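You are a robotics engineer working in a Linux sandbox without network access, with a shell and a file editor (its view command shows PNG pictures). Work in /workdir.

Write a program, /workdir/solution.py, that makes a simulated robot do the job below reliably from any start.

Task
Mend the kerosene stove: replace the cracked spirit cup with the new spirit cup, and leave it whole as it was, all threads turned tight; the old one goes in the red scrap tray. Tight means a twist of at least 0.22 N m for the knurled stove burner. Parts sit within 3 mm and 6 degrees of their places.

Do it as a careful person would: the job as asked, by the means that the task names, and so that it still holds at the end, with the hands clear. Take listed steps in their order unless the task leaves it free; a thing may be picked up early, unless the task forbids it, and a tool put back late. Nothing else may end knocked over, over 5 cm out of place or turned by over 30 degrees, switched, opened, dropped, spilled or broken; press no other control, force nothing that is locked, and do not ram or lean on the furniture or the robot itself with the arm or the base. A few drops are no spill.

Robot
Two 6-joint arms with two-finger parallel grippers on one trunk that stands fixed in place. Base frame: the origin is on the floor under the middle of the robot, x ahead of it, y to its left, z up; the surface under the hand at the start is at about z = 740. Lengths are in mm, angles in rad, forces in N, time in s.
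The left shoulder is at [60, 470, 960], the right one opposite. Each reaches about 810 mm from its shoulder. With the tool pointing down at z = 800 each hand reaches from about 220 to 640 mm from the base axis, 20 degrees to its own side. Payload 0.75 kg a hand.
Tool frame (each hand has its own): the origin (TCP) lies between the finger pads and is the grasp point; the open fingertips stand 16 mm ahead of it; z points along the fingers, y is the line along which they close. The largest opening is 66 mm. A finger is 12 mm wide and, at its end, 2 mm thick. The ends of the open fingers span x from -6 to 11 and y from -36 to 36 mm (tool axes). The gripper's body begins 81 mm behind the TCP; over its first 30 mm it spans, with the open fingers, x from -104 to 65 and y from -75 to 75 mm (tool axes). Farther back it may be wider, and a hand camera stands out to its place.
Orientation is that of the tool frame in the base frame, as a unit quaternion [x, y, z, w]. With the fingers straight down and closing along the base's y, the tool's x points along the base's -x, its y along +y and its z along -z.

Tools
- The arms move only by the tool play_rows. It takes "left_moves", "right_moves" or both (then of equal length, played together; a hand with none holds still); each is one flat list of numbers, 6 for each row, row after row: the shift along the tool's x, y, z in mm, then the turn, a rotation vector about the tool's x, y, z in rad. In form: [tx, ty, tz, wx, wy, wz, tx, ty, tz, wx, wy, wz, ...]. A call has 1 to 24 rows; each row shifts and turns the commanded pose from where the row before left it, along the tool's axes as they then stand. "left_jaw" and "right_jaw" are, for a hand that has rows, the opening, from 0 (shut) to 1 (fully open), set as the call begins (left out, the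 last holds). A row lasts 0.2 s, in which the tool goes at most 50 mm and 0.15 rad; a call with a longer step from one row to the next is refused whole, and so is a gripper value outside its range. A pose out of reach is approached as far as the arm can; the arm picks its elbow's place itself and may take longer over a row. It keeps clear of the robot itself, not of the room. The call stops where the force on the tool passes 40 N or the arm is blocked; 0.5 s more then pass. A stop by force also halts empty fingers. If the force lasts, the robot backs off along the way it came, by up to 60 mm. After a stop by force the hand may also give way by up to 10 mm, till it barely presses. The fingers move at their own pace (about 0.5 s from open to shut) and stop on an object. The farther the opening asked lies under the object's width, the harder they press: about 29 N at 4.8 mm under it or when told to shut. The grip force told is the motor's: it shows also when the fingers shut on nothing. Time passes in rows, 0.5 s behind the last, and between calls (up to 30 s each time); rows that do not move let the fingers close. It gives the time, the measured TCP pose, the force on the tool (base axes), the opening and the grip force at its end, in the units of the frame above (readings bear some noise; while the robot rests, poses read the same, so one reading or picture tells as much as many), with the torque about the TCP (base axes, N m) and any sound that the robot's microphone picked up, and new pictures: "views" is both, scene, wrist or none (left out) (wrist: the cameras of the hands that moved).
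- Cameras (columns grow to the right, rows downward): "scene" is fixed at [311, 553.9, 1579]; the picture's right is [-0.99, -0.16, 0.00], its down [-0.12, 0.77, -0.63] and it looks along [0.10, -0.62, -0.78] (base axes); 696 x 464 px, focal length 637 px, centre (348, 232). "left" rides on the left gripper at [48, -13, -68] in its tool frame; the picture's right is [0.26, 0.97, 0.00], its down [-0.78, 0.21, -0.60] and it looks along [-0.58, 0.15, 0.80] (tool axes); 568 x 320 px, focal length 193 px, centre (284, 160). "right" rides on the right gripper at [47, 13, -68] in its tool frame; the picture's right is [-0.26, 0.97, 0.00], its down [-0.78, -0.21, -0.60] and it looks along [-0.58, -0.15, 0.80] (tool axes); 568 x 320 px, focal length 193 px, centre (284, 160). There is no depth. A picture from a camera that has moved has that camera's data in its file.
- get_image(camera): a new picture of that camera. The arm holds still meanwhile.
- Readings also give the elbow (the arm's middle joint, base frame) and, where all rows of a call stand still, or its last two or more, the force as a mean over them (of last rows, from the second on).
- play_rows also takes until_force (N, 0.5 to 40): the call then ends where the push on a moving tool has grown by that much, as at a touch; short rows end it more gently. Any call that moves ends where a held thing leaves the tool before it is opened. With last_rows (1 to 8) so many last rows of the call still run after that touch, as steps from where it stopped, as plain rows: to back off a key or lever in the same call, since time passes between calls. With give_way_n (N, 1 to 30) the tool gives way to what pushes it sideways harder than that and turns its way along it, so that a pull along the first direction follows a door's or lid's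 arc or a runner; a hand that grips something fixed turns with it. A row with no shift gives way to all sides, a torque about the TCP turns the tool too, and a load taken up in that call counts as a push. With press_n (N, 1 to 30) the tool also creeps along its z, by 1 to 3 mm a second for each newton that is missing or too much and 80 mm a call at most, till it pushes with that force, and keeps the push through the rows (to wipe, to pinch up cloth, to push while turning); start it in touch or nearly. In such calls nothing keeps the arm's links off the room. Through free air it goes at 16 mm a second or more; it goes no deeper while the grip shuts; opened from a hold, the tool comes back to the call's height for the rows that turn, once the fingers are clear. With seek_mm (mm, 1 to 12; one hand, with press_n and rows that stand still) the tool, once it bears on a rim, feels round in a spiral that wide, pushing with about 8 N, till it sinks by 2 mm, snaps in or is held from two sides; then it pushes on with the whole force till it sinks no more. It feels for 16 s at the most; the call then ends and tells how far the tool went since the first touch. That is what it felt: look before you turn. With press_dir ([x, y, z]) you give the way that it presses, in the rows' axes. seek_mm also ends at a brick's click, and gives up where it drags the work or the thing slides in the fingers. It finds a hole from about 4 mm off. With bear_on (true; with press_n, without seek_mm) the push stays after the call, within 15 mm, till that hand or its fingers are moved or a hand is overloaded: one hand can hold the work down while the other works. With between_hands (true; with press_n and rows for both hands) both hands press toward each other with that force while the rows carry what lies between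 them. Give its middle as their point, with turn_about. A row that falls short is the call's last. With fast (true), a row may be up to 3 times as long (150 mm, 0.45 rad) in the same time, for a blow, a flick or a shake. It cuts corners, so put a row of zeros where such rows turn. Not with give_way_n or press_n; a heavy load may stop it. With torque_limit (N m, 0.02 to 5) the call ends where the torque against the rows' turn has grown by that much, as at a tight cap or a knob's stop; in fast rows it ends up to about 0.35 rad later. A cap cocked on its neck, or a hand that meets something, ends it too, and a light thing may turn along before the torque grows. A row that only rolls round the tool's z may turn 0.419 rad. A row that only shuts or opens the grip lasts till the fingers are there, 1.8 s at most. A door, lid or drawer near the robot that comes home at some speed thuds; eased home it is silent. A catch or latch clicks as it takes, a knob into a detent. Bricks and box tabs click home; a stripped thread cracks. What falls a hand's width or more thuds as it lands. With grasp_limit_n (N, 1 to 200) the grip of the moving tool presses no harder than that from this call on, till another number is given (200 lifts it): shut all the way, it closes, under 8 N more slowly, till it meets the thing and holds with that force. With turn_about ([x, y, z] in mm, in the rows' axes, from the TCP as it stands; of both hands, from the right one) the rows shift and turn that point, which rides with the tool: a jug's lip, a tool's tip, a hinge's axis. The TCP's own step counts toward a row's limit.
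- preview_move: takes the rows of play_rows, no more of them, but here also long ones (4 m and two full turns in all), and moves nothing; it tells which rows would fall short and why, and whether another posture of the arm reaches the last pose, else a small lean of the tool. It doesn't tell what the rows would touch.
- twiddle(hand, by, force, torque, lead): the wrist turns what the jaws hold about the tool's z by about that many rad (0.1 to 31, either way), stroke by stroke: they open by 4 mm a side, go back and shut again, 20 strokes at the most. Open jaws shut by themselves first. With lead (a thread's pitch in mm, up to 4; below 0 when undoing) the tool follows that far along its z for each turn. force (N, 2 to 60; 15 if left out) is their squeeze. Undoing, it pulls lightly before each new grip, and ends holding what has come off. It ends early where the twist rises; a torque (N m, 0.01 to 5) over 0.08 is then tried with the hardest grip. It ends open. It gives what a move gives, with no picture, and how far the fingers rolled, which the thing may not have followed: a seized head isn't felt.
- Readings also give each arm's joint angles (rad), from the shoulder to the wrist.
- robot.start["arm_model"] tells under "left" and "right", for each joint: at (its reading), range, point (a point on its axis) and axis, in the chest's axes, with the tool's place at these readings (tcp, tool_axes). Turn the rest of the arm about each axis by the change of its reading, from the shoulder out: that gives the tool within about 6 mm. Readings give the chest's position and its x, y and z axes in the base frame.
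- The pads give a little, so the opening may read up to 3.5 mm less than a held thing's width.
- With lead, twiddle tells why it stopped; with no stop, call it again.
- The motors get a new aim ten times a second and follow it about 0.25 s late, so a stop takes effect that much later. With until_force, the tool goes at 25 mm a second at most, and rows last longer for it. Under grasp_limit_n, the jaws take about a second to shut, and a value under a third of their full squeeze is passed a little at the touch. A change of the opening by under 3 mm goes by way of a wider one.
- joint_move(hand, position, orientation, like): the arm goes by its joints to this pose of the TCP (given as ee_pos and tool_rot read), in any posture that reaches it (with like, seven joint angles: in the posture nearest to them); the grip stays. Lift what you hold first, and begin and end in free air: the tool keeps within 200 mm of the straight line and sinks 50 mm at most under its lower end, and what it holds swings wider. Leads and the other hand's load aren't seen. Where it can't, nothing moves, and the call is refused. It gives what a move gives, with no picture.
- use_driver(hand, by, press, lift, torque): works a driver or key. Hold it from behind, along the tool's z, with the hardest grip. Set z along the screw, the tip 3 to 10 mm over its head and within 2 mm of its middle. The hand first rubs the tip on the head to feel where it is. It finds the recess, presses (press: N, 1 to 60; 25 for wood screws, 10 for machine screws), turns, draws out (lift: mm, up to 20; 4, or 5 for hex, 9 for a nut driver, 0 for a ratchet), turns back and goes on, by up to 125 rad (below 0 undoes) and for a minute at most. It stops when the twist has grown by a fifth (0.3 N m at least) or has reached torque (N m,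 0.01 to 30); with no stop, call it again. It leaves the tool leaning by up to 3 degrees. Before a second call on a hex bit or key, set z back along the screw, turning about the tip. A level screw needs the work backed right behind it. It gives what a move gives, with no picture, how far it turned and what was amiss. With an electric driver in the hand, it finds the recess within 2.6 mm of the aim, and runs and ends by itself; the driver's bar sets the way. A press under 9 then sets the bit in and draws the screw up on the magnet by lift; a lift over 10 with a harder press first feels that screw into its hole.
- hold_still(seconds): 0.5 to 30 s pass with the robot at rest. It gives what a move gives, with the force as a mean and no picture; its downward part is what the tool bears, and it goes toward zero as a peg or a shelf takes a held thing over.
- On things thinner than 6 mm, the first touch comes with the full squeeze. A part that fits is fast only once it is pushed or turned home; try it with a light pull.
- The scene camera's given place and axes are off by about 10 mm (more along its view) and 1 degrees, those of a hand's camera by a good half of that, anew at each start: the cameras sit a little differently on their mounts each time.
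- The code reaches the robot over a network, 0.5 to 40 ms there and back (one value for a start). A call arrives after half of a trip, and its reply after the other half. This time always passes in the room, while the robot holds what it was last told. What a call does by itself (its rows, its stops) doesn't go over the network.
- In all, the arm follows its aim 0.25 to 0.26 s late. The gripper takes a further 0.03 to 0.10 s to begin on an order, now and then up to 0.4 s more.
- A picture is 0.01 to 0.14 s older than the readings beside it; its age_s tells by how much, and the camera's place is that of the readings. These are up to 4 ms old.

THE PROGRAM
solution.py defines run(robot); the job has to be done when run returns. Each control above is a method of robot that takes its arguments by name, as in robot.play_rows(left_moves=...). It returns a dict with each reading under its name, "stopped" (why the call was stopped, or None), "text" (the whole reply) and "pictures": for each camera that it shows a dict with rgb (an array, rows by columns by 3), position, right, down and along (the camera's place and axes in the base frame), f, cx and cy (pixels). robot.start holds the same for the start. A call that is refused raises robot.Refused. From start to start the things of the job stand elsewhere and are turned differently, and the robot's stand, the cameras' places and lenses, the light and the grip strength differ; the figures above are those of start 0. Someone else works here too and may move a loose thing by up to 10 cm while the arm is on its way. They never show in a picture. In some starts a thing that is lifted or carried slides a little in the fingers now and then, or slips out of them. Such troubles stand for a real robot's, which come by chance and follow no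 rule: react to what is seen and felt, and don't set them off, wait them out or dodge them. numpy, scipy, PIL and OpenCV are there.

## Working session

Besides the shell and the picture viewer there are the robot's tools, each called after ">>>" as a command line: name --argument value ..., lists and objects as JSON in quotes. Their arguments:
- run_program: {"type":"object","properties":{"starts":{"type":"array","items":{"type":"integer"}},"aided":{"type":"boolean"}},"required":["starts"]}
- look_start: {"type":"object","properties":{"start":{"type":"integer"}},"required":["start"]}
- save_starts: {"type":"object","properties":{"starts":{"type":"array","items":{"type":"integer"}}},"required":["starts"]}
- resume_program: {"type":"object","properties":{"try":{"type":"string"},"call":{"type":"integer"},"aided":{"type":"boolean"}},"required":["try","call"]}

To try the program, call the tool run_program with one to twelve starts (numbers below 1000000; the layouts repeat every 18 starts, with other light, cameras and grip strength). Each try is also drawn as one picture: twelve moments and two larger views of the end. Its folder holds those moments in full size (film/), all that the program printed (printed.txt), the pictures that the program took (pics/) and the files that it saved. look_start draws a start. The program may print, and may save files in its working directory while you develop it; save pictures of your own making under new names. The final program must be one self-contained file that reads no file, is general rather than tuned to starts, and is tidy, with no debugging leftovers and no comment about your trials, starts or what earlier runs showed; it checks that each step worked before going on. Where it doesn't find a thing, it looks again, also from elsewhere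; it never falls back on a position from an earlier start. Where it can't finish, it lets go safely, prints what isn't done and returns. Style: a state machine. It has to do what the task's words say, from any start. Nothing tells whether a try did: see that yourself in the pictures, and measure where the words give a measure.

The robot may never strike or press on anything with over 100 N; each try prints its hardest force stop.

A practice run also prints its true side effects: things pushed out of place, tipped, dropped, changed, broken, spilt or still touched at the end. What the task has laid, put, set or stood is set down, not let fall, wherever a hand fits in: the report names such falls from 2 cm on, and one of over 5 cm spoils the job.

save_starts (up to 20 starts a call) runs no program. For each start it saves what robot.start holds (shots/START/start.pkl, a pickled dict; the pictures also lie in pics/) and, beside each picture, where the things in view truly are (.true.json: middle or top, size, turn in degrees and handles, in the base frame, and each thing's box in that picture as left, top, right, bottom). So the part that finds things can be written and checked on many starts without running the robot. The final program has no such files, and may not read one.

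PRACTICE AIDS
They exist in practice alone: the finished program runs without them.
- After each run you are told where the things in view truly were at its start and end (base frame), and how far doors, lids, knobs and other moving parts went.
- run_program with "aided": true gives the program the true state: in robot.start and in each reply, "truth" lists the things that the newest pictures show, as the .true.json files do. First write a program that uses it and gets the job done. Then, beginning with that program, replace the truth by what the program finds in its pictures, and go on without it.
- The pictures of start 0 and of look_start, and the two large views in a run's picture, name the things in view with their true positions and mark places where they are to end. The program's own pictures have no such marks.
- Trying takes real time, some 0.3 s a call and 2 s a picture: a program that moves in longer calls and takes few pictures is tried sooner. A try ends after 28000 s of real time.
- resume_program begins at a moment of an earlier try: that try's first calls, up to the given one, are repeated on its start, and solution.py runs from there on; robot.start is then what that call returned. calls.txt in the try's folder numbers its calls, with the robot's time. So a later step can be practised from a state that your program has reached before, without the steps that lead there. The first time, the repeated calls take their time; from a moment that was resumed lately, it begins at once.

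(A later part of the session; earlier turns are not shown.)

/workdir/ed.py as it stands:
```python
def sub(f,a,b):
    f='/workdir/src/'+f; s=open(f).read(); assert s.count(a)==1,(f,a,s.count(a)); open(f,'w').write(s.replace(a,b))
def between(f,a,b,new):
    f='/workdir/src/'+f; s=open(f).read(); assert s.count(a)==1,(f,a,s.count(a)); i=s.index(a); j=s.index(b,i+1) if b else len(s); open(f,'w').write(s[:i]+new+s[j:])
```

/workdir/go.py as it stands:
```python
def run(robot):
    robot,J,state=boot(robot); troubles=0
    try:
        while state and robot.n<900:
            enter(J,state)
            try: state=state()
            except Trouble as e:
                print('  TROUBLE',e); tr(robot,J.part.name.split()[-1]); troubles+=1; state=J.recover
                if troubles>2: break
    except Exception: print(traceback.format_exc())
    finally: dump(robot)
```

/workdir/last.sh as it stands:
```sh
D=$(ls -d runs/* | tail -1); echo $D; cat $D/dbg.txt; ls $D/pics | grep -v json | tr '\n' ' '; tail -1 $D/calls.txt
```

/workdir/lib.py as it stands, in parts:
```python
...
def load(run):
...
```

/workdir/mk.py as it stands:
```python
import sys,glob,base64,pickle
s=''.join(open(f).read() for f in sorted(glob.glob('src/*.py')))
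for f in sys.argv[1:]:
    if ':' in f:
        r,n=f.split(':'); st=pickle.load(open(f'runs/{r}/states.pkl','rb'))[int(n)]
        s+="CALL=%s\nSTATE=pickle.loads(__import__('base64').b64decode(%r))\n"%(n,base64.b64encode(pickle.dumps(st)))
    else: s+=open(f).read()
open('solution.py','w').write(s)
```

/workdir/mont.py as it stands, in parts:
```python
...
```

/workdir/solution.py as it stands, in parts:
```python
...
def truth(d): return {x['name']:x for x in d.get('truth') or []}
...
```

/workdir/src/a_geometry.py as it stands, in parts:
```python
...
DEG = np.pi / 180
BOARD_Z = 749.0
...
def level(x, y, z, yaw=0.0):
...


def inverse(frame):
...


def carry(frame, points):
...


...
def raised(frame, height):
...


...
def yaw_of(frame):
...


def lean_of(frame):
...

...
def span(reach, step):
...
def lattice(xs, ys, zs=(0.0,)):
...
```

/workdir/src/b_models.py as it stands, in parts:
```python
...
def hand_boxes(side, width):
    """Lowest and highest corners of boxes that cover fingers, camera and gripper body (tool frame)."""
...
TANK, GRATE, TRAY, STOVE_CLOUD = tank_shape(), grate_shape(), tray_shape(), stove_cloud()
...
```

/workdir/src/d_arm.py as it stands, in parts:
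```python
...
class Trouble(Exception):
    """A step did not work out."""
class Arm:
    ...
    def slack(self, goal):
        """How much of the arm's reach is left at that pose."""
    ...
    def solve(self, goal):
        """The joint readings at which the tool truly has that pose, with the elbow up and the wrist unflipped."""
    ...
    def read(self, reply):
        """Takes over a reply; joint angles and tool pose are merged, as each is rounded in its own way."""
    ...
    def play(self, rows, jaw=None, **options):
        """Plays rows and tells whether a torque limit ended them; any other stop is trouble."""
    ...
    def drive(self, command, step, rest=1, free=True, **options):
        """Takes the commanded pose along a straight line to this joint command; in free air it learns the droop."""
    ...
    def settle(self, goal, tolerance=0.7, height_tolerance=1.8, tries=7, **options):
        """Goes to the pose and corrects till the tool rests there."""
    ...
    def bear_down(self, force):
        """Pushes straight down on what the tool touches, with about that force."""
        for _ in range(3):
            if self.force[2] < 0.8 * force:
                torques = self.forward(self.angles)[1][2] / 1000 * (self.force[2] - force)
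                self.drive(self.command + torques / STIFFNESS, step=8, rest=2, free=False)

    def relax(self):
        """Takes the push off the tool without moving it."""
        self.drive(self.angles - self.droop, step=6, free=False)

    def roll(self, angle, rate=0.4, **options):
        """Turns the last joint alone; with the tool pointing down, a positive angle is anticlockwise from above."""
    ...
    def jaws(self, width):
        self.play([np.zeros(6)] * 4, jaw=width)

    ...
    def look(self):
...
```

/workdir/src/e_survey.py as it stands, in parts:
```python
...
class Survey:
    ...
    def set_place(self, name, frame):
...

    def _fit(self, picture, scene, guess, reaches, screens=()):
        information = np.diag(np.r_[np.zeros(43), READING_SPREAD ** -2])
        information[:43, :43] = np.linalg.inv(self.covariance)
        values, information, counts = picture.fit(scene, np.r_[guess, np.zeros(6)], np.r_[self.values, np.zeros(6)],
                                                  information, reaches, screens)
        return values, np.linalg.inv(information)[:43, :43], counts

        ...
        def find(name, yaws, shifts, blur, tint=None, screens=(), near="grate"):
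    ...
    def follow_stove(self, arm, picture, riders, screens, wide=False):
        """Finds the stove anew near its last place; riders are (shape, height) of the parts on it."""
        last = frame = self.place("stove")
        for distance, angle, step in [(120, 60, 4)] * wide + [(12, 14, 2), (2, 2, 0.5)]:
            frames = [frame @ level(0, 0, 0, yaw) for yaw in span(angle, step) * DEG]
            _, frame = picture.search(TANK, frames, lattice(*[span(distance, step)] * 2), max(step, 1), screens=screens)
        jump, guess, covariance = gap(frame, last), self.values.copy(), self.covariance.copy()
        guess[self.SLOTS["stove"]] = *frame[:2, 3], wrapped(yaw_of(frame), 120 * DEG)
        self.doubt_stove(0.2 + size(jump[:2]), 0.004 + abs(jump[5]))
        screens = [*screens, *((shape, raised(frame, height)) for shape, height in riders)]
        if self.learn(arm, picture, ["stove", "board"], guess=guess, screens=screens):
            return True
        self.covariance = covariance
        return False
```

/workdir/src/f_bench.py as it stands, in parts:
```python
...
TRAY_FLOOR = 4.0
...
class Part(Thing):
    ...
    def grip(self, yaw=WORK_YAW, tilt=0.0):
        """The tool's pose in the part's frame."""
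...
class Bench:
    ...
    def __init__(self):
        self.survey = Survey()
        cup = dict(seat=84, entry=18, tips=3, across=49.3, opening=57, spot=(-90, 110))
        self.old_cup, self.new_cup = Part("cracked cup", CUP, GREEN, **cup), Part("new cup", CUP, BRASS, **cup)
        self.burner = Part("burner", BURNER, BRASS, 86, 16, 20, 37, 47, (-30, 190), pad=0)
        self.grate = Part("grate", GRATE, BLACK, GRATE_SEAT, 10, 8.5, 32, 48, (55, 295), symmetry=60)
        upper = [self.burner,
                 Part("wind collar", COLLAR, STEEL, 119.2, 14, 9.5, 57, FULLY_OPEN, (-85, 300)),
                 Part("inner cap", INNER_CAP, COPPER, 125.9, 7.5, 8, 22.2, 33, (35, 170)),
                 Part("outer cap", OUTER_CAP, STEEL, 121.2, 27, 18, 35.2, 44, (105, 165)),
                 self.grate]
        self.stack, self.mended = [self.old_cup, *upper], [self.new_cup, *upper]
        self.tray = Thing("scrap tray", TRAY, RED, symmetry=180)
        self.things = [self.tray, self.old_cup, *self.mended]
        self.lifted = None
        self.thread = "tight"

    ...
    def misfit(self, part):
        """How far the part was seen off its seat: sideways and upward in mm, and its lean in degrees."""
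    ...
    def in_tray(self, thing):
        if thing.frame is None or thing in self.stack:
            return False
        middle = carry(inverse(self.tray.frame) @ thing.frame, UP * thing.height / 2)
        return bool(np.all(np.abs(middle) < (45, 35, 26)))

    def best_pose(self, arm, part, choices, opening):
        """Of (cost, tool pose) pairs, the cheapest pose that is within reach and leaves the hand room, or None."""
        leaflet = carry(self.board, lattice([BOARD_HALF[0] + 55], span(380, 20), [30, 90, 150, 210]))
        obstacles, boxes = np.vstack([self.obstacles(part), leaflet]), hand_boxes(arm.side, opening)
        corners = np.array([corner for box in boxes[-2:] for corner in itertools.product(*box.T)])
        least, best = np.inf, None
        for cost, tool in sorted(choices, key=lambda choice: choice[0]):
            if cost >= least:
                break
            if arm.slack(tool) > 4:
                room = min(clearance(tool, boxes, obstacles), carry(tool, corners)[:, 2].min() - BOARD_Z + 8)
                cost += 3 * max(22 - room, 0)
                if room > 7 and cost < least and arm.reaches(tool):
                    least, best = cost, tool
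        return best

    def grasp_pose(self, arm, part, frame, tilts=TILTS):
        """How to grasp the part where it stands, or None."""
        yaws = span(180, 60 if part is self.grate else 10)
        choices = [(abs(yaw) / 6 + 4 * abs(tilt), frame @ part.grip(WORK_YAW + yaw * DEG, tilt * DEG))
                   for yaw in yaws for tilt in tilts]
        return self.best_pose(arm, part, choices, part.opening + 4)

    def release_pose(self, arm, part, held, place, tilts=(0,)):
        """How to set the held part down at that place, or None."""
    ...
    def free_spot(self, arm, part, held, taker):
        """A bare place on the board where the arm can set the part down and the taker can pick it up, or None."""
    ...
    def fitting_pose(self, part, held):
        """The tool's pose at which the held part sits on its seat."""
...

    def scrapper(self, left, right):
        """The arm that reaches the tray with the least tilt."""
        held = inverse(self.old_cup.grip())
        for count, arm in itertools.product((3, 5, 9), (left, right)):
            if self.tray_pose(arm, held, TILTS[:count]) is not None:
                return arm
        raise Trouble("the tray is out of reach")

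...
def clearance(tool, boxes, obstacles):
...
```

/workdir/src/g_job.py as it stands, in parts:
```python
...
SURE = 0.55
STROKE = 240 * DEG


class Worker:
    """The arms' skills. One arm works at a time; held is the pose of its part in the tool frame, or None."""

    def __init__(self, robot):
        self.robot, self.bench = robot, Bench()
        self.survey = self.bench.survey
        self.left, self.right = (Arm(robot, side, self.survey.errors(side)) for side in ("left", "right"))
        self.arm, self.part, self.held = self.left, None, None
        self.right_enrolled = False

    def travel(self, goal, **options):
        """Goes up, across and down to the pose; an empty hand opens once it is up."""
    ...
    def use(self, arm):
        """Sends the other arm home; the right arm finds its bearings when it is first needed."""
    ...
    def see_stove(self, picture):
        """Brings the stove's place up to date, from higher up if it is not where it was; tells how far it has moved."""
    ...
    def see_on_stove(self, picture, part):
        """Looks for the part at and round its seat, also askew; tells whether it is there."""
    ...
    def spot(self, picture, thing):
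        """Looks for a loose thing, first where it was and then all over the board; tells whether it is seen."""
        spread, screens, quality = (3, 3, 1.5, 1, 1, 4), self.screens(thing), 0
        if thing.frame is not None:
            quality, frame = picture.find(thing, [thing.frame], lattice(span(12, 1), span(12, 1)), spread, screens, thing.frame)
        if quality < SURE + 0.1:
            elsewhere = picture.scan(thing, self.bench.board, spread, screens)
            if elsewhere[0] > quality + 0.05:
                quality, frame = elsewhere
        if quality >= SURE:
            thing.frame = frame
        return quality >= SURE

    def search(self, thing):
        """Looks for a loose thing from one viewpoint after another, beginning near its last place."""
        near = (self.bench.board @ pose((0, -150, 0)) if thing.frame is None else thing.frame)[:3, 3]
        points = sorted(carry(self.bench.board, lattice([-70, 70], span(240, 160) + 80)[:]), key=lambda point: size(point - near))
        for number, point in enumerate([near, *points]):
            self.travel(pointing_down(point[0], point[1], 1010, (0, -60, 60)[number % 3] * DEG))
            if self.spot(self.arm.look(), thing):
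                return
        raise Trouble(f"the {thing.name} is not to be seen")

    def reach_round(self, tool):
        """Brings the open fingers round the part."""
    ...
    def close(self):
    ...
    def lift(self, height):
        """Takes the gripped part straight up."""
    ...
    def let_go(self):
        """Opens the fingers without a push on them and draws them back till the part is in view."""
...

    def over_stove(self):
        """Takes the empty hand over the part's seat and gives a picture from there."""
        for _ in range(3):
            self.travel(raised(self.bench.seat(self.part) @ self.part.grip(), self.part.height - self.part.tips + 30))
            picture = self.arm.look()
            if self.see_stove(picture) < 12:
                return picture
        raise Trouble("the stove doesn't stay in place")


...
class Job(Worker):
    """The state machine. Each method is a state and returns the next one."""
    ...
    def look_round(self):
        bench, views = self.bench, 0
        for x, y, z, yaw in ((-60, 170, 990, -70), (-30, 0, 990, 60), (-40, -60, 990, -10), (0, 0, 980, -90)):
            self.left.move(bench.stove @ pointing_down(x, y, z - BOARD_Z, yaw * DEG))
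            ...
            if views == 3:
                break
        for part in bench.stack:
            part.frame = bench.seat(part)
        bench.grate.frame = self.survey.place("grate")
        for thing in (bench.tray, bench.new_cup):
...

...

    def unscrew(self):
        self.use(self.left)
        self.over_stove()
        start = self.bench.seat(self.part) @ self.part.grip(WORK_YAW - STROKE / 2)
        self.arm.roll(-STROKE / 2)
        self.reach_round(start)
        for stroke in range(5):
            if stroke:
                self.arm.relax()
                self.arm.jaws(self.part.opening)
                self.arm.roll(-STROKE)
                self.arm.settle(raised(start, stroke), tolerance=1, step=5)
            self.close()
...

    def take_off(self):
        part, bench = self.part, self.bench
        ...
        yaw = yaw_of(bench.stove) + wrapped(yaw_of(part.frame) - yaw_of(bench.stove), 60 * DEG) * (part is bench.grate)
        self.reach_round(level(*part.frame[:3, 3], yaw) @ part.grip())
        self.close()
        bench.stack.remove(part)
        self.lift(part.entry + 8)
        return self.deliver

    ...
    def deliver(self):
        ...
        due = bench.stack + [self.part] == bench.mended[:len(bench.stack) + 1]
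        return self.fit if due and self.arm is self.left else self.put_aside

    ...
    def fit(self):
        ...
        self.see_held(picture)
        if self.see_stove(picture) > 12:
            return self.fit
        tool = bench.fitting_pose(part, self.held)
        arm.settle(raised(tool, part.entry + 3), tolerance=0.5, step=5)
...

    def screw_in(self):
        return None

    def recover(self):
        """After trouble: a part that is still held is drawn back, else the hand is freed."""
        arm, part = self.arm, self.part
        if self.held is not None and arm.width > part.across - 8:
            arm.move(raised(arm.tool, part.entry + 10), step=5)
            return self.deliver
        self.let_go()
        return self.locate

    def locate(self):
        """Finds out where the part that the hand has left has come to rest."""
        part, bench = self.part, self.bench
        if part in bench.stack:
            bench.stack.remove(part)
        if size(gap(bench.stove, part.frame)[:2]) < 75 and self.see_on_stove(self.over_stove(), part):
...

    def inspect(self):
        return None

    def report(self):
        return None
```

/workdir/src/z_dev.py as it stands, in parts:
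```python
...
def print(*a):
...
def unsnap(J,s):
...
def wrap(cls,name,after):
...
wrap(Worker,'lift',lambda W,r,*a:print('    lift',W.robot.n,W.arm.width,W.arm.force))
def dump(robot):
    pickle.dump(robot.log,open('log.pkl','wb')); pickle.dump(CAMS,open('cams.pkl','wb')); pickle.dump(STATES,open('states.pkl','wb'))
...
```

```bash
cd /workdir && python3 - <<'E'
from ed import *
sub('g_job.py','STROKE = 240 * DEG\n','''STROKE = 295 * DEG
PRESS = 13.0

# Readings of the twist on the burner, about 0.1 N m of friction included: the one aimed at, and the least that is tight.
TWIST_AIM, TWIST_TIGHT = 0.43, 0.35
''')
sub('g_job.py','''    def over_stove(self):''','''    def stroke(self, way, **options):
        """Takes a new grip on the burner and turns it, bearing down so that the tank stays put; way -1 tightens."""
        arm, seat = self.arm, self.bench.seat(self.part)
        arm.relax()
        arm.jaws(self.part.opening)
        arm.roll(-way * STROKE / 2 - arm.angles[5])
        arm.settle(raised(seat, 3) @ self.part.grip(yaw_of(inverse(seat) @ arm.tool)), 1.1, 2.5, step=5)
        self.close()
        arm.bear_down(PRESS)
        return arm.roll(way * STROKE, rate=0.15, **options)

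    def tighten(self):
        """Turns the gripped burner on in small steps; gives the highest twist that was read."""
        twists = [0.0]
        while len(twists) < 15 and twists[-1] < TWIST_AIM:
            self.arm.bear_down(PRESS + 2)
            self.arm.roll(-1.3 * DEG)
            twists.append(self.arm.twist)
        return max(twists)

    def over_stove(self):''')
between('g_job.py','    def unscrew(self):','    def take_off','''    def unscrew(self):
        self.use(self.left)
        self.over_stove()
        self.reach_round(raised(self.bench.seat(self.part), 3) @ self.part.grip())
        self.bench.thread = "loose"
        for _ in range(5):
            self.stroke(1)
        self.let_go()
        self.bench.thread = "free"
        return self.take_off

''')
between('g_job.py','    def screw_in(self):','    def recover','''    def screw_in(self):
        part, bench = self.part, self.bench
        self.reach_round(raised(bench.seat(part), 3) @ part.grip())
        bench.thread = "loose"
        tight = any(self.stroke(-1, torque_limit=0.15) and self.tighten() >= TWIST_TIGHT for _ in range(7))
        self.let_go()
        if not self.see_on_stove(self.over_stove(), part):
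            raise Trouble("the burner is not to be seen on the stove")
        if bench.misfit(part)[1] > 2.5:
            print("The burner has not gone down on its thread.")
            return self.unscrew
        if not tight:
            raise Trouble("the burner is not tight yet")
        bench.thread = "tight"
        return self.choose

''')
sub('g_job.py','''        self.reach_round(level(*part.frame[:3, 3], yaw) @ part.grip())
        self.close()
        bench.stack.remove(part)
        self.lift(part.entry + 8)
''','''        tool = level(*part.frame[:3, 3], yaw) @ part.grip()
        self.reach_round(tool)
        self.close()
        bench.stack.remove(part)
        self.lift(part.entry + 8)
''')
between('g_job.py','    def inspect(self):','    def report','''    def inspect(self):
        """A last look into the tray."""
        self.part = self.bench.old_cup
        self.spot(self.search(self.part), self.bench.tray)
        return self.report if self.bench.in_tray(self.part) else self.choose

''')
between('g_job.py','    def report(self):',None,'''    def report(self):
        self.travel(self.arm.home)
        return None
''')
sub('g_job.py','''            if self.spot(self.arm.look(), thing):
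                return
''','''            picture = self.arm.look()
            if self.spot(picture, thing):
                return picture
''')
sub('g_job.py','''        for part in bench.stack:
            part.frame = bench.seat(part)
''','''        self.survey.anchor_board()
        for part in bench.stack:
            part.frame = bench.seat(part)
''')
sub('e_survey.py','''    def _fit(self''','''    def anchor_board(self):
        """From now on all places count from the board, so that later pictures leave them as they are."""
        slot = self.SLOTS["board"]
        self.covariance -= 0.9999 * self.covariance[:, slot] @ np.linalg.solve(self.covariance[slot, slot], self.covariance[slot])

    def _fit(self''')
sub('z_dev.py','def dump(robot):','''wrap(Worker,'tighten',lambda W,r,*a:print('    tighten',W.robot.n,r,W.arm.force))
def dump(robot):''')
E
sed -i 's/troubles>2/troubles>5/' go.py; python3 mk.py go.py; python3 - <<'E'
import json,glob
for s in range(18):
    f=glob.glob(f'/workdir/shots/{s}/pics/*scene*.true.json')+glob.glob(f'/workdir/shots/{s}/*scene*.true.json')
    if f:
        d=json.load(open(f[0])); d=d if isinstance(d,list) else d.get('things',d)
        print(s,[(x['name'].split()[-1],x.get('yaw')) for x in d if any(k in x['name'] for k in ('tank','board','tray','grate'))])
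E
```

```text
0 [('grate', -90.0), ('tray', -90.0), ('tank', -90.0), ('board', -90.0)]
1 [('grate', -90.0), ('tank', -90.0), ('board', -90.0)]
2 [('grate', -90.0), ('tank', -90.0), ('board', -90.0), ('tray', -90.0)]
3 [('grate', -90.0), ('tank', -90.0), ('board', -90.0), ('tray', -90.0)]
4 [('grate', -90.0), ('tray', 76.0), ('tank', -90.0), ('board', -90.0)]
5 [('grate', -90.0), ('tank', -90.0), ('board', -90.0)]
6 [('grate', -90.0), ('tank', -90.0), ('tray', 95.0), ('board', -90.0)]
7 [('grate', -90.0), ('tray', -90.0), ('tank', -90.0), ('board', -90.0)]
8 [('grate', -90.0), ('tank', -90.0), ('board', -90.0), ('tray', -90.0)]
9 [('grate', -90.0), ('tray', -90.0), ('tank', -90.0), ('board', -90.0)]
10 [('grate', -90.0), ('tray', -90.0), ('tank', -90.0), ('board', -90.0)]
11 [('grate', -90.0), ('tray', -99.0), ('tank', -90.0), ('board', -90.0)]
12 [('grate', -90.0), ('tank', -90.0), ('board', -90.0), ('tray', -90.0)]
13 [('grate', -90.0), ('tank', -90.0), ('board', -90.0)]
14 [('grate', -90.0), ('tray', -90.0), ('tank', -90.0), ('board', -90.0)]
15 [('grate', -90.0), ('tray', 101.0), ('tank', -90.0), ('board', -90.0)]
16 [('grate', -90.0), ('tank', -90.0), ('tray', -90.0), ('board', -90.0)]
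17 [('grate', -90.0), ('tank', -90.0), ('tray', -109.0), ('board', -90.0)]
```

>>> run_program --starts '[1]' --aided true

```text
start 1: the program ran to its end; ended at 687 s after 420 calls; force stops 0; side effects: none; picture: runs/019_start1/film.png
truly, at the start (base frame, mm): new spirit cup middle [316.0, 118.0, 756.0], turned 47.0 degrees; steel wind collar middle [454.0, 230.0, 880.0], turned -90.0 degrees; perforated outer cap middle [454.0, 230.0, 886.0], turned -90.0 degrees; black pan grate middle [454.0, 230.0, 915.0], turned -90.0 degrees; knurled stove burner middle [454.0, 230.0, 859.0], turned -90.0 degrees; cracked spirit cup middle [454.0, 230.0, 840.0], turned -90.0 degrees; kero scrap top [447.0, 47.0, 753.0], turned 86.0 degrees; teal pack towel middle [465.0, -512.0, 761.0], its own corners [[561.0, -431.0, 741.0], [536.0, -505.0, 741.0], [425.0, -614.0, 758.0], [482.0, -441.0, 747.0]], 22% lying open; brass stove tank middle [459.0, 218.0, 833.0], turned -90.0 degrees; kerosene stove board middle [429.0, 230.0, 750.0], turned -90.0 degrees
truly, at the end (base frame, mm): new spirit cup middle [449.0, 232.0, 840.0], turned 29.0 degrees; steel wind collar middle [449.0, 233.0, 880.0], turned -115.0 degrees; perforated outer cap middle [450.0, 234.0, 886.0], turned -115.0 degrees; black pan grate middle [451.0, 234.0, 915.0], turned -114.0 degrees; knurled stove burner middle [450.0, 233.0, 859.0], turned -96.0 degrees; cracked spirit cup middle [449.0, 49.0, 760.0], turned -90.0 degrees; kero scrap top [447.0, 47.0, 753.0], turned 86.0 degrees; teal pack towel middle [465.0, -512.0, 761.0], its own corners [[561.0, -431.0, 741.0], [536.0, -505.0, 741.0], [425.0, -614.0, 758.0], [482.0, -441.0, 747.0]], 22% lying open; brass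 stove tank middle [449.0, 220.0, 833.0], turned -114.0 degrees; kerosene stove board middle [429.0, 230.0, 750.0], turned -90.0 degrees
```

```bash
cd /workdir && sh last.sh | grep -v "settle\|deliver\|choose"
```

```text
runs/019_start1
0 0s survey_bench None
    learn 3 left True [270 342  89 144  39  44] [461.15 232.33   3.26] cam [-0.  0. -0. -0. -0. -0.]
3 7s look_round None
    learn 5 left False [109 359  44 152  46  60] [461.2  232.43   3.21] cam [0. 0. 0. 0. 0. 0.]
    learn 7 left True [239 297  52  88  53  55] [461.72 232.03   2.08] cam [ 0.  -0.1 -0.  -0.  -0.  -0. ]
    learn 9 left True [234 290 103 172  39  40] [461.31 231.15   0.15] cam [ 0.  -0.   0.1 -0.   0.   0. ]
    learn 11 left True [247 291  72 110  51  55] [461.3  231.79   0.29] cam [ 0.  -0.1 -0.   0.   0.  -0. ]
    find 11 scrap tray 114 q 0.75 [455.8  50.6 748.3] lean 2.8 yaw 87.2
    find 11 new cup 6 q 0.00 [421.2 251.4 749. ] lean 0.0 yaw -0.0
    find 14 new cup 6 q 0.22 [423.  265.1 748.8] lean 0.1 yaw 0.0
    find 16 new cup 3 q 0.03 [427.6 185.9 749. ] lean 0.1 yaw 0.0
    find 19 new cup 10 q 0.94 [322.9 119.6 748.3] lean 0.1 yaw 0.0
19 38s take_off grate
    learn 22 left True [78 99 31 33] [461.38 231.77   0.29] cam [-0.  0.  0.  0.  0.  0.]
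    find 22 grate 13 q 0.87 [461.4 231.8 907.4] lean 0.1 yaw 0.3
    close 28 30.0 33.3
    lift 29 30.4 [ 0.1 -0.8 -5.4]
29 57s put_aside grate
    find 33 grate 29 q 0.84 [ 3.   0.  24.7] lean 0.6 yaw -29.8
    touch 36 -0.3 [-0.8  1.   0.3  0.   0.1  0.1] [-6.4 -1.3  7.2]
    find 40 grate 1 q 0.89 [493.1 521.4 748.5] lean 0.2 yaw 14.0
40 72s take_off outer cap
    learn 43 left True [112 136  37  37] [461.61 231.63   0.37] cam [-0.   0.  -0.1  0.   0.   0. ]
    find 43 outer cap 1 q 0.95 [461.8 231.5 870.2] lean 0.2 yaw 0.3
    close 46 34.7 32.9
    lift 47 34.7 [-0.5  0.1 -4.5]
47 86s put_aside outer cap
    find 51 outer cap 29 q 1.02 [ 2.6  0.2 34.5] lean 0.2 yaw -30.2
    touch 54 -1.0 [-1.6  1.4  1.   0.   0.4  0.1] [ 4.8 -0.9  6. ]
    find 58 outer cap 1 q 0.95 [542.6 394.6 748.3] lean 0.4 yaw -59.9
58 101s take_off inner cap
    learn 61 left True [110 139  36  37] [460.86 231.98   0.44] cam [ 0.  -0.1 -0.1  0.   0.   0. ]
    find 61 inner cap 1 q 0.94 [461.2 232.  874.7] lean 0.2 yaw 0.3
    close 71 21.8 32.4
    lift 72 21.8 [-0.2 -0.1 -3.9]
72 119s put_aside inner cap
    find 76 inner cap 29 q 0.99 [ 2.8  0.2 22.5] lean 0.3 yaw -29.6
    touch 79 -1.1 [-0.8  0.3  1.1  0.1  0.2 -0.1] [-2.6  0.9  7. ]
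    find 83 inner cap 1 q 1.00 [463.1 400.5 749.4] lean 0.2 yaw -0.3
83 133s take_off wind collar
    learn 87 left True [105 128  35  36] [460.82 231.98   0.48] cam [ 0.   0.  -0.1 -0.   0.  -0. ]
    find 87 wind collar 1 q 0.95 [461.3 231.9 868.1] lean 0.1 yaw 0.3
    close 90 56.6 32.9
    lift 91 56.6 [ 0.  -0.1 -3.7]
91 145s put_aside wind collar
    find 95 wind collar 29 q 0.91 [ 2.3  0.2 23.7] lean 0.2 yaw -29.6
    touch 98 -1.7 [-1.1  1.1  1.7  0.1  0.1 -0.2] [-1.  -0.6 10.3]
    find 102 wind collar 1 q 0.94 [348.9 524.9 747.5] lean 0.2 yaw -0.2
102 161s unscrew burner
    learn 106 left True [122 150  35  36] [460.52 232.37   0.57] cam [-0.1 -0.  -0.  -0.   0.   0. ]
    close 117 37.1 33.2
    close 126 37.1 33.0
    close 134 36.7 33.3
    close 142 36.7 32.7
    close 151 36.7 33.2
158 276s take_off burner
    learn 161 left True [128 153  34  35] [460.15 232.6    0.84] cam [ 0. -0. -0. -0. -0. -0.]
    find 161 burner 1 q 0.95 [459.7 232.8 840.4] lean 0.3 yaw 0.3
    close 166 36.7 32.4
    lift 167 36.7 [ 0.4  0.  -5.1]
167 291s put_aside burner
    find 171 burner 29 q 0.94 [-1.4  0.2 35.3] lean 0.5 yaw -29.3
    touch 174 -0.7 [-0.9  0.   0.7 -0.1  0.2  0.1] [-1.8  0.4  6.4]
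    find 178 burner 1 q 0.95 [398.9 419.5 748.4] lean 0.4 yaw 14.1
178 306s take_off cracked cup
    learn 182 left True [124 142  30  30] [460.18 232.78   0.84] cam [-0.1 -0.   0.1 -0.   0.  -0. ]
    find 182 cracked cup 1 q 0.79 [460.3 232.9 833. ] lean 0.6 yaw 0.3
    close 185 48.4 32.7
    lift 186 48.4 [ 0.1 -0.5 -4.9]
186 319s scrap cracked cup
    find 190 cracked cup 29 q 0.78 [ 3.3  0.2 18.7] lean 0.7 yaw -29.3
    find 190 scrap tray 1 q 0.86 [455.9  50.2 747.1] lean 2.8 yaw 86.3
    touch 193 1.9 [-1.4 -0.3 -1.9  0.1  0.3 -0. ] [ 5.1 -5.4  8. ]
    find 197 cracked cup 1 q 0.83 [457.   51.1 752.6] lean 0.2 yaw -0.6
197 333s pick_up new cup
    find 201 new cup 1 q 0.99 [324.4 119.  748.8] lean 0.6 yaw -0.0
    close 206 48.8 32.6
    lift 207 48.8 [ 0.   0.5 -4.1]
207 345s fit new cup
    find 211 new cup 29 q 0.89 [ 2.1  0.2 18.8] lean 0.6 yaw -40.0
    learn 211 left True [79 91 17 17] [458.24 234.06   0.83] cam [ 0.  -0.   0.1  0.  -0.  -0. ]
    touch 215 0.1 [-1.1  0.4 -0.1  0.2  0.4  0. ] [ 1.4 -0.9 10.8]
218 363s locate new cup
    learn 222 left True [131 149  29  30] [458.08 234.22   0.8 ] cam [ 0.  -0.   0.1  0.   0.   0. ]
    find 222 new cup 1 q 0.90 [458.9 233.6 833.4] lean 0.3 yaw 10.8
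222 366s pick_up burner
    find 226 burner 1 q 0.92 [398.4 419.5 749.5] lean 0.5 yaw 14.1
    close 230 36.7 33.3
    lift 231 36.7 [ 0.4 -0.1 -5.8]
231 379s fit burner
    find 235 burner 29 q 0.88 [-1.1  0.4 36.7] lean 0.6 yaw -30.4
    learn 235 left True [ 91 104  15  15] [458.27 234.19   0.78] cam [ 0. -0.  0.  0. -0. -0.]
    touch 241 4.9 [-0.6 -0.3 -4.9  0.1  0.3  0. ] [ 2.  -1.6 10.9]
244 398s locate burner
    learn 246 left True [126 178  34  34] [458.13 234.16   0.64] cam [ 0.  0.  0.  0. -0. -0.]
    find 246 burner 1 q 0.87 [458.6 234.5 839. ] lean 0.5 yaw 1.1
246 399s screw_in burner
    close 254 36.7 32.9
    close 262 36.7 33.3
    close 270 36.7 33.1
    close 278 36.7 32.6
   STOP 282 stopped in row 6 (left hand): the torque grew by the amount asked; the commanded pose is now the measured one
    tighten 285 0.45 [-0.77  0.46 13.84]
    learn 291 left True [ 70 146  34  35] [457.16 234.86   3.9 ] cam [-0.1 -0.  -0.  -0.1 -0.1 -0. ]
    find 291 burner 1 q 0.89 [456.9 235.1 835.8] lean 0.1 yaw 1.1
291 499s pick_up wind collar
    find 295 wind collar 1 q 0.91 [348.3 524.8 748.3] lean 0.3 yaw -0.2
    close 298 56.2 32.9
    lift 299 56.2 [-0.7  0.1 -4.2]
299 511s fit wind collar
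    find 303 wind collar 29 q 0.88 [ 2.9  0.1 24.6] lean 0.3 yaw -30.2
    learn 303 left False [ 51 128  17  17] [457.16 234.86   3.9 ] cam [0. 0. 0. 0. 0. 0.]
    learn 306 left False [28 87 30 30] [457.16 234.86   3.9 ] cam [0. 0. 0. 0. 0. 0.]
    learn 308 left True [48 83 53 53] [450.75 232.73 -27.11] cam [ 0.1 -0.   0.  -0.  -0.1  0. ]
308 526s fit wind collar
    find 311 wind collar 29 q 0.90 [ 2.9  0.1 24.6] lean 0.4 yaw -30.2
    learn 311 left True [ 95 109  39  39] [456.71 235.32 -23.88] cam [-0.   0.   0.1 -0.   0.  -0. ]
    touch 324 0.2 [-0.6 -0.2 -0.2  0.2  0.3 -0.3] [-2.1  1.4  9.6]
327 555s locate wind collar
    learn 330 left True [117 157  57  57] [456.72 235.38 -23.82] cam [-0.   0.  -0.1 -0.   0.  -0. ]
    find 330 wind collar 1 q 0.97 [456.7 235.  868.1] lean 0.3 yaw -23.3
330 557s pick_up inner cap
    find 334 inner cap 1 q 0.88 [462.5 401.  749.4] lean 0.2 yaw -0.3
    close 340 21.4 33.0
    lift 341 21.4 [-0.1  0.1 -4.8]
341 573s fit inner cap
    find 345 inner cap 29 q 0.93 [ 3.   0.1 26.1] lean 0.3 yaw 70.2
    learn 345 left True [72 90 27 27] [456.67 235.33 -23.8 ] cam [-0.   0.   0.1 -0.   0.  -0.1]
    touch 355 -0.4 [-1.   0.2  0.4  0.1  0.3 -0. ] [ 2.2 -0.7  8.9]
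358 597s locate inner cap
    learn 361 left True [115 135  56  56] [456.78 235.4  -23.88] cam [-0.  0. -0. -0.  0.  0.]
    find 361 inner cap 1 q 0.97 [457.5 235.1 874.6] lean 0.2 yaw -123.9
361 599s pick_up outer cap
    find 365 outer cap 1 q 0.96 [542.2 395.2 748.4] lean 0.5 yaw -59.9
    close 376 34.3 33.2
    lift 377 34.3 [ 1.  -0.3 -3.7]
377 617s fit outer cap
    find 381 outer cap 29 q 0.88 [ 3.4  0.1 32.2] lean 0.1 yaw -30.1
    learn 381 left True [ 96 117  32  33] [456.72 235.31 -23.85] cam [ 0.   0.   0.2 -0.   0.  -0. ]
    touch 385 -0.3 [ 0.1 -0.2  0.3 -0.  -0.  -0.1] [ 2.  -0.6 11.5]
388 635s locate outer cap
    learn 391 left True [116 135  57  57] [456.75 235.34 -23.89] cam [ 0.   0.   0.1 -0.  -0.   0. ]
    find 391 outer cap 1 q 0.96 [456.3 235.3 870.1] lean 0.3 yaw -23.7
391 637s pick_up grate
    find 394 grate 1 q 0.91 [492.4 521.6 748.7] lean 0.2 yaw 13.9
    close 398 31.2 33.1
    lift 399 31.2 [ 2.9  0.2 -5.9]
399 654s fit grate
    find 402 grate 29 q 0.81 [ 2.7 -0.1 23.7] lean 0.0 yaw -29.7
    learn 402 left True [65 78 23 26] [456.75 235.31 -23.82] cam [-0.  0. -0.  0. -0. -0.]
    touch 409 0.2 [-0.8  0.2 -0.2  0.2  0.2 -0.1] [ 2.8 -1.4  6.2]
412 675s locate grate
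    learn 415 left True [ 84 143  52  58] [456.86 235.19 -23.82] cam [ 0.   0.1  0.1  0.  -0.   0. ]
    find 415 grate 13 q 0.86 [458.1 236.1 907.4] lean 0.1 yaw -23.9
415 677s inspect grate
    find 418 cracked cup 1 q 0.84 [455.9  51.7 752.2] lean 0.3 yaw -0.7
    find 418 scrap tray 1 q 1.03 [456.9  48.1 738.6] lean 2.7 yaw 85.8
418 681s report cracked cup
000_left.png 000_right.png 000_scene.png 004_left.png 007_left.png 009_left.png 012_left.png 014_left.png 018_left.png 021_left.png 024_left.png 028_left.png 042_left.png 051_left.png 055_left.png 065_left.png 073_left.png 077_left.png 095_left.png 103_left.png 108_left.png 117_left.png 125_left.png 130_left.png 194_left.png 205_left.png 213_left.png 217_left.png 226_left.png 233_left.png 237_left.png 248_left.png 260_left.png 264_left.png 274_left.png 286_left.png 335_left.png 339_left.png 347_left.png 350_left.png 353_left.png 356_left.png 376_left.png 380_left.png 391_left.png 408_left.png 412_left.png 429_left.png 439_left.png 442_left.png 451_left.png 464_left.png 467_left.png 420 686.5 s play_rows
```

```bash
cd /workdir && ls -l --time-style=full-iso runs/019_start1/solution.py runs/019_start1/film.png solution.py runs/019_start1/pics/004_left.png | awk '{print $7,$9}'; cat > t13.py <<'E'
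from lib import *
import sys
log,_=load(int(sys.argv[1])); s=sys.argv[4] if len(sys.argv)>4 else 'left'
for n in range(int(sys.argv[2]),int(sys.argv[3])):
    d=log[n]
    if d['call']=='get_image': print(n,'pic',[(k.split()[-1],v['centre'],v['yaw'],v.get('tilt')) for k,v in truth(d).items() if any(q in k for q in (sys.argv[5:] or ['tank','burner']))]); continue
    m=np.array(d['args'][s+'_moves']).reshape(-1,6)
    print(n,d['time_s'],len(m),m.sum(0).round(2),d[s+'_ee_pos'],d.get(s+'_mean force',d[s+'_ft_force']),d[s+'_torque'][2],d[s+'_joint angles'][6],d[s+'_gripper_width'])
E
python3 t13.py 19 246 292
```

```text
00:00:00.000000000 runs/019_start1/film.png
00:00:00.000000000 runs/019_start1/pics/004_left.png
23:41:56.143809081 runs/019_start1/solution.py
23:40:49.212918008 solution.py
246 pic [('burner', [451.0, 233.0, 863.0], -56.0, 0), ('tank', [455.0, 221.0, 833.0], -90.0, 0)]
247 400.9 4 [ 0.71 -0.69 31.82 -0.01  0.02  0.01] [452.9, 237.2, 908.5] [1.0, -1.0, 1.9] 0.06 0.072 46.8
248 401.8 2 [ 0.75 -1.62  1.95  0.    0.01  0.  ] [451.3, 236.7, 905.9] [1.9, -0.4, 2.9] -0.02 0.072 46.8
249 404.0 8 [-1.32  1.09 32.98  0.    0.01 -0.  ] [450.9, 235.6, 873.4] [1.1, -0.6, 2.5] -0.02 0.066 46.8
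250 405.1 3 [-2.77  0.11 -6.73 -0.   -0.02 -0.  ] [450.0, 236.2, 873.0] [-2.2, 1.5, 0.2] 0.0 0.066 46.8
251 406.4 4 [0. 0. 0. 0. 0. 0.] [450.1, 236.1, 873.1] [-2.15, 1.34, -0.24] -0.01 0.066 46.8
252 408.7 9 [ 0.    0.    0.    0.    0.   -2.51] [451.0, 235.5, 873.3] [-0.8, 0.59, -0.35] -0.05 2.569 46.8
253 409.6 2 [-0.98 -0.11 -1.58  0.    0.01  0.01] [451.0, 235.5, 873.3] [1.4, -2.0, -2.3] 0.05 2.571 46.8
254 411.1 4 [0. 0. 0. 0. 0. 0.] [451.0, 235.7, 873.4] [2.25, -1.37, -0.17] 0.0 2.571 36.7
255 412.8 5 [-6.59  3.86 18.36 -0.03 -0.04 -0.  ] [451.2, 235.9, 873.3] [2.85, -1.68, 12.89] 0.03 2.569 36.7
256 419.7 24 [0.   0.   0.   0.   0.   3.53] [451.1, 235.8, 872.4] [3.9, -2.2, 12.7] 0.17 -0.949 36.7
257 422.9 13 [0.   0.   0.   0.   0.   1.62] [450.8, 236.1, 872.0] [5.85, -3.12, 11.55] 0.16 -2.571 36.7
258 424.2 4 [  6.93   5.1  -15.25  -0.03   0.04  -0.01] [450.8, 235.9, 872.0] [-0.2, -0.8, 0.8] 0.02 -2.574 36.7
259 425.7 4 [0. 0. 0. 0. 0. 0.] [450.9, 235.9, 872.0] [0.01, -0.39, -0.29] 0.03 -2.574 46.4
260 429.2 15 [ 0.    0.    0.    0.    0.   -5.15] [451.3, 236.0, 872.1] [-0.77, 0.77, -0.12] -0.06 2.574 46.4
261 430.1 2 [ 2.15 -0.98 -2.09  0.    0.    0.01] [451.7, 235.8, 872.9] [-5.9, 2.1, 0.1] 0.02 2.574 46.4
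262 431.6 4 [0. 0. 0. 0. 0. 0.] [451.4, 235.4, 873.0] [-4.54, 2.6, -0.09] 0.05 2.574 36.7
263 433.1 5 [-6.69  3.86 18.38 -0.02 -0.04 -0.  ] [451.6, 235.6, 873.0] [-3.15, 2.02, 13.57] 0.03 2.574 36.7
264 438.5 24 [0.   0.   0.   0.   0.   3.53] [451.6, 236.5, 872.3] [-0.4, 1.9, 14.8] 0.11 -0.948 36.7
265 441.6 13 [0.   0.   0.   0.   0.   1.62] [452.2, 235.8, 871.7] [-1.29, 0.6, 12.53] 0.07 -2.573 36.7
266 443.1 5 [  5.35   2.88 -17.04  -0.02   0.03  -0.  ] [452.1, 235.6, 871.7] [-0.4, 0.7, 0.0] 0.01 -2.573 36.7
267 444.4 4 [0. 0. 0. 0. 0. 0.] [452.3, 235.5, 871.7] [-0.24, -0.23, -0.23] 0.06 -2.573 46.4
268 447.9 15 [ 0.    0.    0.    0.    0.   -5.15] [452.2, 235.4, 872.0] [-0.54, 0.48, 0.03] -0.09 2.566 46.4
269 449.0 3 [-1.47  1.82 -4.46  0.    0.01  0.01] [451.0, 235.7, 872.2] [7.4, -4.0, -1.3] 0.0 2.567 46.4
270 450.7 4 [0. 0. 0. 0. 0. 0.] [449.9, 236.9, 871.8] [4.32, -2.71, -0.88] -0.01 2.566 36.7
271 452.2 5 [-6.86  4.02 19.27 -0.03 -0.04 -0.  ] [450.0, 237.1, 871.8] [5.19, -1.97, 12.36] -0.03 2.566 36.7
272 460.4 24 [0.   0.   0.   0.   0.   3.53] [449.3, 235.7, 870.9] [-1.5, 0.4, 7.4] 0.13 -0.956 36.7
273 463.5 13 [0.   0.   0.   0.   0.   1.62] [448.1, 236.7, 870.6] [1.31, -0.68, 11.34] 0.07 -2.578 36.7
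274 464.8 4 [  4.77   4.07 -14.87  -0.02   0.03  -0.  ] [448.0, 236.6, 870.6] [-1.2, -0.5, 0.4] -0.02 -2.58 36.7
275 466.3 4 [0. 0. 0. 0. 0. 0.] [447.8, 236.7, 870.8] [-1.43, 0.66, -1.46] 0.01 -2.58 46.8
276 469.8 15 [ 0.    0.    0.    0.    0.   -5.15] [449.1, 235.9, 870.6] [3.3, -1.63, -0.36] -0.11 2.564 46.8
277 470.9 3 [ 3.53 -4.57 -7.65  0.01  0.02  0.01] [450.4, 235.5, 872.6] [-1.9, 1.1, -4.0] 0.12 2.562 46.8
278 472.4 4 [0. 0. 0. 0. 0. 0.] [450.4, 234.8, 873.1] [-0.85, -0.34, -1.29] 0.01 2.557 36.7
279 473.9 5 [-7.16  4.28 20.02 -0.03 -0.04 -0.  ] [450.4, 234.9, 872.9] [-1.42, -0.5, 9.08] 0.05 2.557 36.7
280 475.1 3 [-1.94  1.16  5.47 -0.01 -0.01 -0.  ] [450.5, 235.0, 872.9] [-0.85, -0.34, 14.36] 0.0 2.557 36.7
281 482.8 24 [0.   0.   0.   0.   0.   3.53] [450.4, 238.5, 871.4] [-3.3, 2.4, 14.1] 0.22 -0.963 36.7
282 485.4 13 [0.   0.   0.   0.   0.   1.62] [451.5, 238.1, 869.8] [3.4, -1.9, 2.0] -0.32 -1.71 36.7
283 486.9 5 [-0.68 -7.38 18.15  0.05 -0.01 -0.  ] [451.6, 238.3, 869.9] [0.28, 0.32, 12.99] -0.14 -1.709 36.7
284 488.1 3 [0.   0.   0.   0.   0.   0.02] [451.7, 238.3, 869.9] [-1.78, 0.83, 13.33] 0.1 -1.709 36.7
285 489.2 3 [0.   0.   0.   0.   0.   0.02] [451.5, 238.3, 869.8] [-0.77, 0.46, 13.84] 0.45 -1.73 36.7
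286 490.7 5 [  1.06   6.81 -22.04  -0.05   0.01  -0.03] [451.3, 238.2, 869.8] [6.0, -2.5, 0.1] -0.12 -1.731 36.7
287 492.2 4 [0. 0. 0. 0. 0. 0.] [451.2, 238.3, 869.8] [5.11, -2.94, -1.08] -0.06 -1.728 46.4
288 494.5 9 [ -0.41   0.14 -59.24  -0.02   0.    -0.  ] [449.1, 239.3, 923.5] [0.2, 0.5, -3.9] -0.04 -1.721 46.4
289 495.2 1 [-1.32 -0.19 -5.55 -0.   -0.    0.  ] [449.6, 238.9, 929.1] [2.0, -1.2, -3.1] -0.02 -1.719 46.4
290 498.8 15 [-4.06  0.5  10.3  -0.    0.01 -1.78] [453.3, 235.5, 930.0] [-2.4, 2.0, -0.1] -0.06 0.068 65.5
291 pic [('burner', [449.0, 234.0, 859.0], -96.0, 0), ('tank', [449.0, 221.0, 833.0], -114.0, 0)]
```

```bash
cd /workdir && python3 - <<'E'
from ed import *
between('g_job.py','STROKE = 295 * DEG','\n\nclass Worker','''STROKE = 336 * DEG
PRESS = 15.0
TWIST_AIM, TWIST_TIGHT = 0.36, 0.28
''')
between('g_job.py','    def stroke(self','    def over_stove','''    def stroke(self, angle, **options):
        """Takes a new grip on the burner and turns it anticlockwise, bearing down so that the tank stays put."""
        arm, seat = self.arm, self.bench.seat(self.part)
        arm.relax()
        arm.jaws(self.part.opening)
        arm.roll(-np.sign(angle) * STROKE / 2 - arm.angles[5])
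        self.idle_twists.append(abs(arm.twist))
        arm.settle(raised(seat, 3) @ self.part.grip(yaw_of(inverse(seat) @ arm.tool)), 1.1, 2.5, step=8)
        self.close()
        arm.bear_down(PRESS)
        return arm.roll(angle, rate=abs(angle) / 21.5, **options)

    def tighten(self):
        """Turns the gripped burner on in small steps; gives the twist, less the wrist's friction, that it bore twice."""
        twists = [0.0, 0.0]
        for step in range(13):
            self.arm.bear_down(PRESS + 3)
            self.arm.roll(-1.3 * DEG)
            twists = sorted([*twists, self.arm.twist - np.mean(self.idle_twists)])
            if twists[-2] >= TWIST_AIM or (step > 3 and twists[-1] < 0.1):
                break
        return twists[-2]

''')
sub('g_job.py','''        self.right_enrolled = False
''','''        self.right_enrolled, self.idle_twists = False, []
''')
sub('g_job.py','''        for _ in range(5):
            self.stroke(1)
''','''        for _ in range(4):
            self.stroke(STROKE)
''')
sub('g_job.py','''        tight = any(self.stroke(-1, torque_limit=0.15) and self.tighten() >= TWIST_TIGHT for _ in range(7))
''','''        tight = any(self.stroke(-angle, torque_limit=0.12) and self.tighten() >= TWIST_TIGHT
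                    for angle in [STROKE] * 3 + [STROKE / 3] * 7)
''')
sub('d_arm.py','self.play([np.zeros(6)] * 4, jaw=width)','self.play([np.zeros(6)] * 2, jaw=width)')
sub('d_arm.py','self.drive(self.angles - self.droop, step=6, free=False)','self.drive(self.angles - self.droop, step=12, rest=0, free=False)')
sub('d_arm.py','step=8, rest=2, free=False','step=12, rest=2, free=False')
sub('e_survey.py','[(12, 14, 2), (2, 2, 0.5)]','[(12, 60, 2), (2, 2, 0.5)]')
sub('g_job.py','''            quality, frame = picture.find(thing, [thing.frame], lattice(span(12, 1), span(12, 1)), spread, screens, thing.frame)
''','''            last = self.bench.standing(thing)
            quality, frame = picture.find(thing, [last], lattice(span(12, 1), span(12, 1)), spread, screens, last)
''')
sub('f_bench.py','''    def best_pose(self''','''    def standing(self, thing):
        """The thing's pose, set upright on the board or the tray's floor."""
        floor = BOARD_Z + TRAY_FLOOR * (thing is not self.tray and self.in_tray(thing))
        return level(*thing.frame[:2, 3], floor, yaw_of(thing.frame))

    def best_pose(self''')
sub('f_bench.py','if thing.frame is None or thing in self.stack:','if thing.frame is None or self.tray.frame is None or thing in self.stack:')
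sub('z_dev.py',"r,W.arm.force))","r,W.arm.force,np.array(W.idle_twists)))")
E
cat > t14.py <<'E'
from lib import *
class R: pass
r=R(); r.start=load(19)[0][0]; J=Job(r); unsnap(J,pickle.load(open('runs/019_start1/states.pkl','rb'))[19]); B=J.bench
import sys
spots=eval(sys.argv[1])
for sx,sy in [(404,30),(404,130),(404,230),(454,80),(454,230)]:
    J.survey.set_place('stove',level(sx,sy,749)); J.survey.set_place('board',level(sx-25,sy,749)); B.stack=[B.old_cup]+B.mended[1:]
    B.new_cup.frame=level(sx-120,sy-20,749); B.tray.frame=level(sx,sy-190,749)
    for p in B.stack: p.frame=B.seat(p)
    out=[]
    for p,s in zip(B.stack[:0:-1],spots):
        p.spot=s; B.stack.pop(); h=inverse(p.grip()); pl=B.free_spot(J.left,p,h,J.left); t=B.release_pose(J.left,p,h,pl); p.frame=t@h
        g=B.grasp_pose(J.left,p,p.frame)
        out.append((p.name[:5],carry(inverse(B.board),pl)[:2].round().tolist(),round(yaw_of(p.frame)/DEG),round(yaw_of(inverse(p.frame)@g)/DEG+30)))
    print(sx,sy,*out)
E
python3 t14.py "[(40,295),(60,160),(-10,150),(-90,315),(-85,140)]"; python3 t14.py "[(30,300),(55,165),(-15,160),(-110,300),(-85,125)]"
```

```text
404 30 ('grate', [36.0, 298.0], 0, 0) ('outer', [58.0, 164.0], 15, 0) ('inner', [-9.0, 145.0], 120, 0) ('wind ', [-99.0, 319.0], 0, 0) ('burne', [-85.0, 141.0], 60, 0)
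404 130 ('grate', [36.0, 298.0], 0, 0) ('outer', [58.0, 164.0], 15, 0) ('inner', [-9.0, 145.0], 120, 0) ('wind ', [-99.0, 319.0], 0, 0) ('burne', [-85.0, 141.0], 60, 0)
404 230 ('grate', [36.0, 298.0], 0, 0) ('outer', [58.0, 164.0], 15, 0) ('inner', [-9.0, 145.0], 120, 0) ('wind ', [-99.0, 319.0], 0, 0) ('burne', [-85.0, 141.0], 60, 0)
454 80 ('grate', [36.0, 298.0], 0, 0) ('outer', [58.0, 164.0], 15, 0) ('inner', [-9.0, 145.0], 120, 0) ('wind ', [-99.0, 319.0], 0, 0) ('burne', [-85.0, 141.0], 60, 0)
454 230 ('grate', [36.0, 298.0], 0, 0) ('outer', [58.0, 164.0], 15, 0) ('inner', [-9.0, 145.0], 120, 0) ('wind ', [-99.0, 319.0], 0, 0) ('burne', [-85.0, 141.0], 60, 0)
404 30 ('grate', [24.0, 298.0], 0, 0) ('outer', [58.0, 164.0], 15, 0) ('inner', [-21.0, 157.0], 30, 0) ('wind ', [-111.0, 295.0], 0, 0) ('burne', [-85.0, 129.0], 75, 0)
404 130 ('grate', [24.0, 298.0], 0, 0) ('outer', [58.0, 164.0], 15, 0) ('inner', [-21.0, 157.0], 30, 0) ('wind ', [-111.0, 295.0], 0, 0) ('burne', [-85.0, 129.0], 75, 0)
404 230 ('grate', [24.0, 298.0], 0, 0) ('outer', [58.0, 164.0], 15, 0) ('inner', [-21.0, 157.0], 30, 0) ('wind ', [-111.0, 295.0], 0, 0) ('burne', [-85.0, 129.0], 75, 0)
454 80 ('grate', [24.0, 298.0], 0, 0) ('outer', [58.0, 164.0], 15, 0) ('inner', [-21.0, 157.0], 30, 0) ('wind ', [-111.0, 295.0], 0, 0) ('burne', [-85.0, 129.0], 75, 0)
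454 230 ('grate', [24.0, 298.0], 0, 0) ('outer', [58.0, 164.0], 15, 0) ('inner', [-21.0, 157.0], 30, 0) ('wind ', [-111.0, 295.0], 0, 0) ('burne', [-85.0, 129.0], 75, 0)
```

```bash
cd /workdir && python3 - <<'E'
from ed import *
sub('f_bench.py','(55, 295)','(30, 300)'); sub('f_bench.py','(105, 165)','(55, 165)'); sub('f_bench.py','(35, 170)','(-15, 160)')
sub('f_bench.py','(-85, 300)','(-110, 300)'); sub('f_bench.py','(-30, 190)','(-85, 125)'); sub('f_bench.py','spot=(-90, 110)','spot=(-110, 0)')
sub('f_bench.py','[(abs(yaw) / 6 + 4 * abs(tilt), frame @','[(abs(yaw) / 3 + 8 * abs(tilt), frame @')
sub('f_bench.py','''    def scrapper(self''','''    def can_fit(self, arm, part, held):
        """Whether the part is held so that camera and gripper body stay clear of the stove's legs."""
        tool = self.fitting_pose(part, held)
        room = clearance(tool, hand_boxes(arm.side, part.opening)[-2:], carry(self.stove, STOVE_CLOUD))
        return arm.side == "left" and room > 2 and lean_of(tool) > 170 * DEG and arm.slack(tool) > 4

    def scrapper(self''')
sub('g_job.py','if due and self.arm is self.left else','if due and bench.can_fit(self.arm, self.part, self.held) else')
sub('g_job.py','''        if self.see_stove(picture) > 12:
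            return self.fit
''','''        if self.see_stove(picture) > 12 or not bench.can_fit(arm, part, self.held):
            return self.deliver
''')
E
cat >> t14.py <<'E'
for p in B.mended: print(p.name,[(t,round(clearance(B.fitting_pose(p,inverse(p.grip(tilt=t*DEG))), hand_boxes('left', p.opening)[-2:], carry(B.stove, STOVE_CLOUD)))) for t in (-8,-6,-3,0,3,6,8)])
E
python3 t14.py "[(30,300),(55,165),(-15,160),(-110,300),(-85,125)]" | tail -6; python3 mk.py go.py
```

```text
new cup [(-8, 8), (-6, 10), (-3, 13), (0, 14), (3, 13), (6, 10), (8, 8)]
burner [(-8, 17), (-6, 18), (-3, 19), (0, 21), (3, 22), (6, 24), (8, 26)]
wind collar [(-8, 31), (-6, 32), (-3, 35), (0, 37), (3, 40), (6, 43), (8, 45)]
inner cap [(-8, 35), (-6, 36), (-3, 39), (0, 42), (3, 45), (6, 48), (8, 50)]
outer cap [(-8, 39), (-6, 41), (-3, 44), (0, 47), (3, 50), (6, 52), (8, 55)]
grate [(-8, 65), (-6, 67), (-3, 70), (0, 73), (3, 76), (6, 79), (8, 80)]
```

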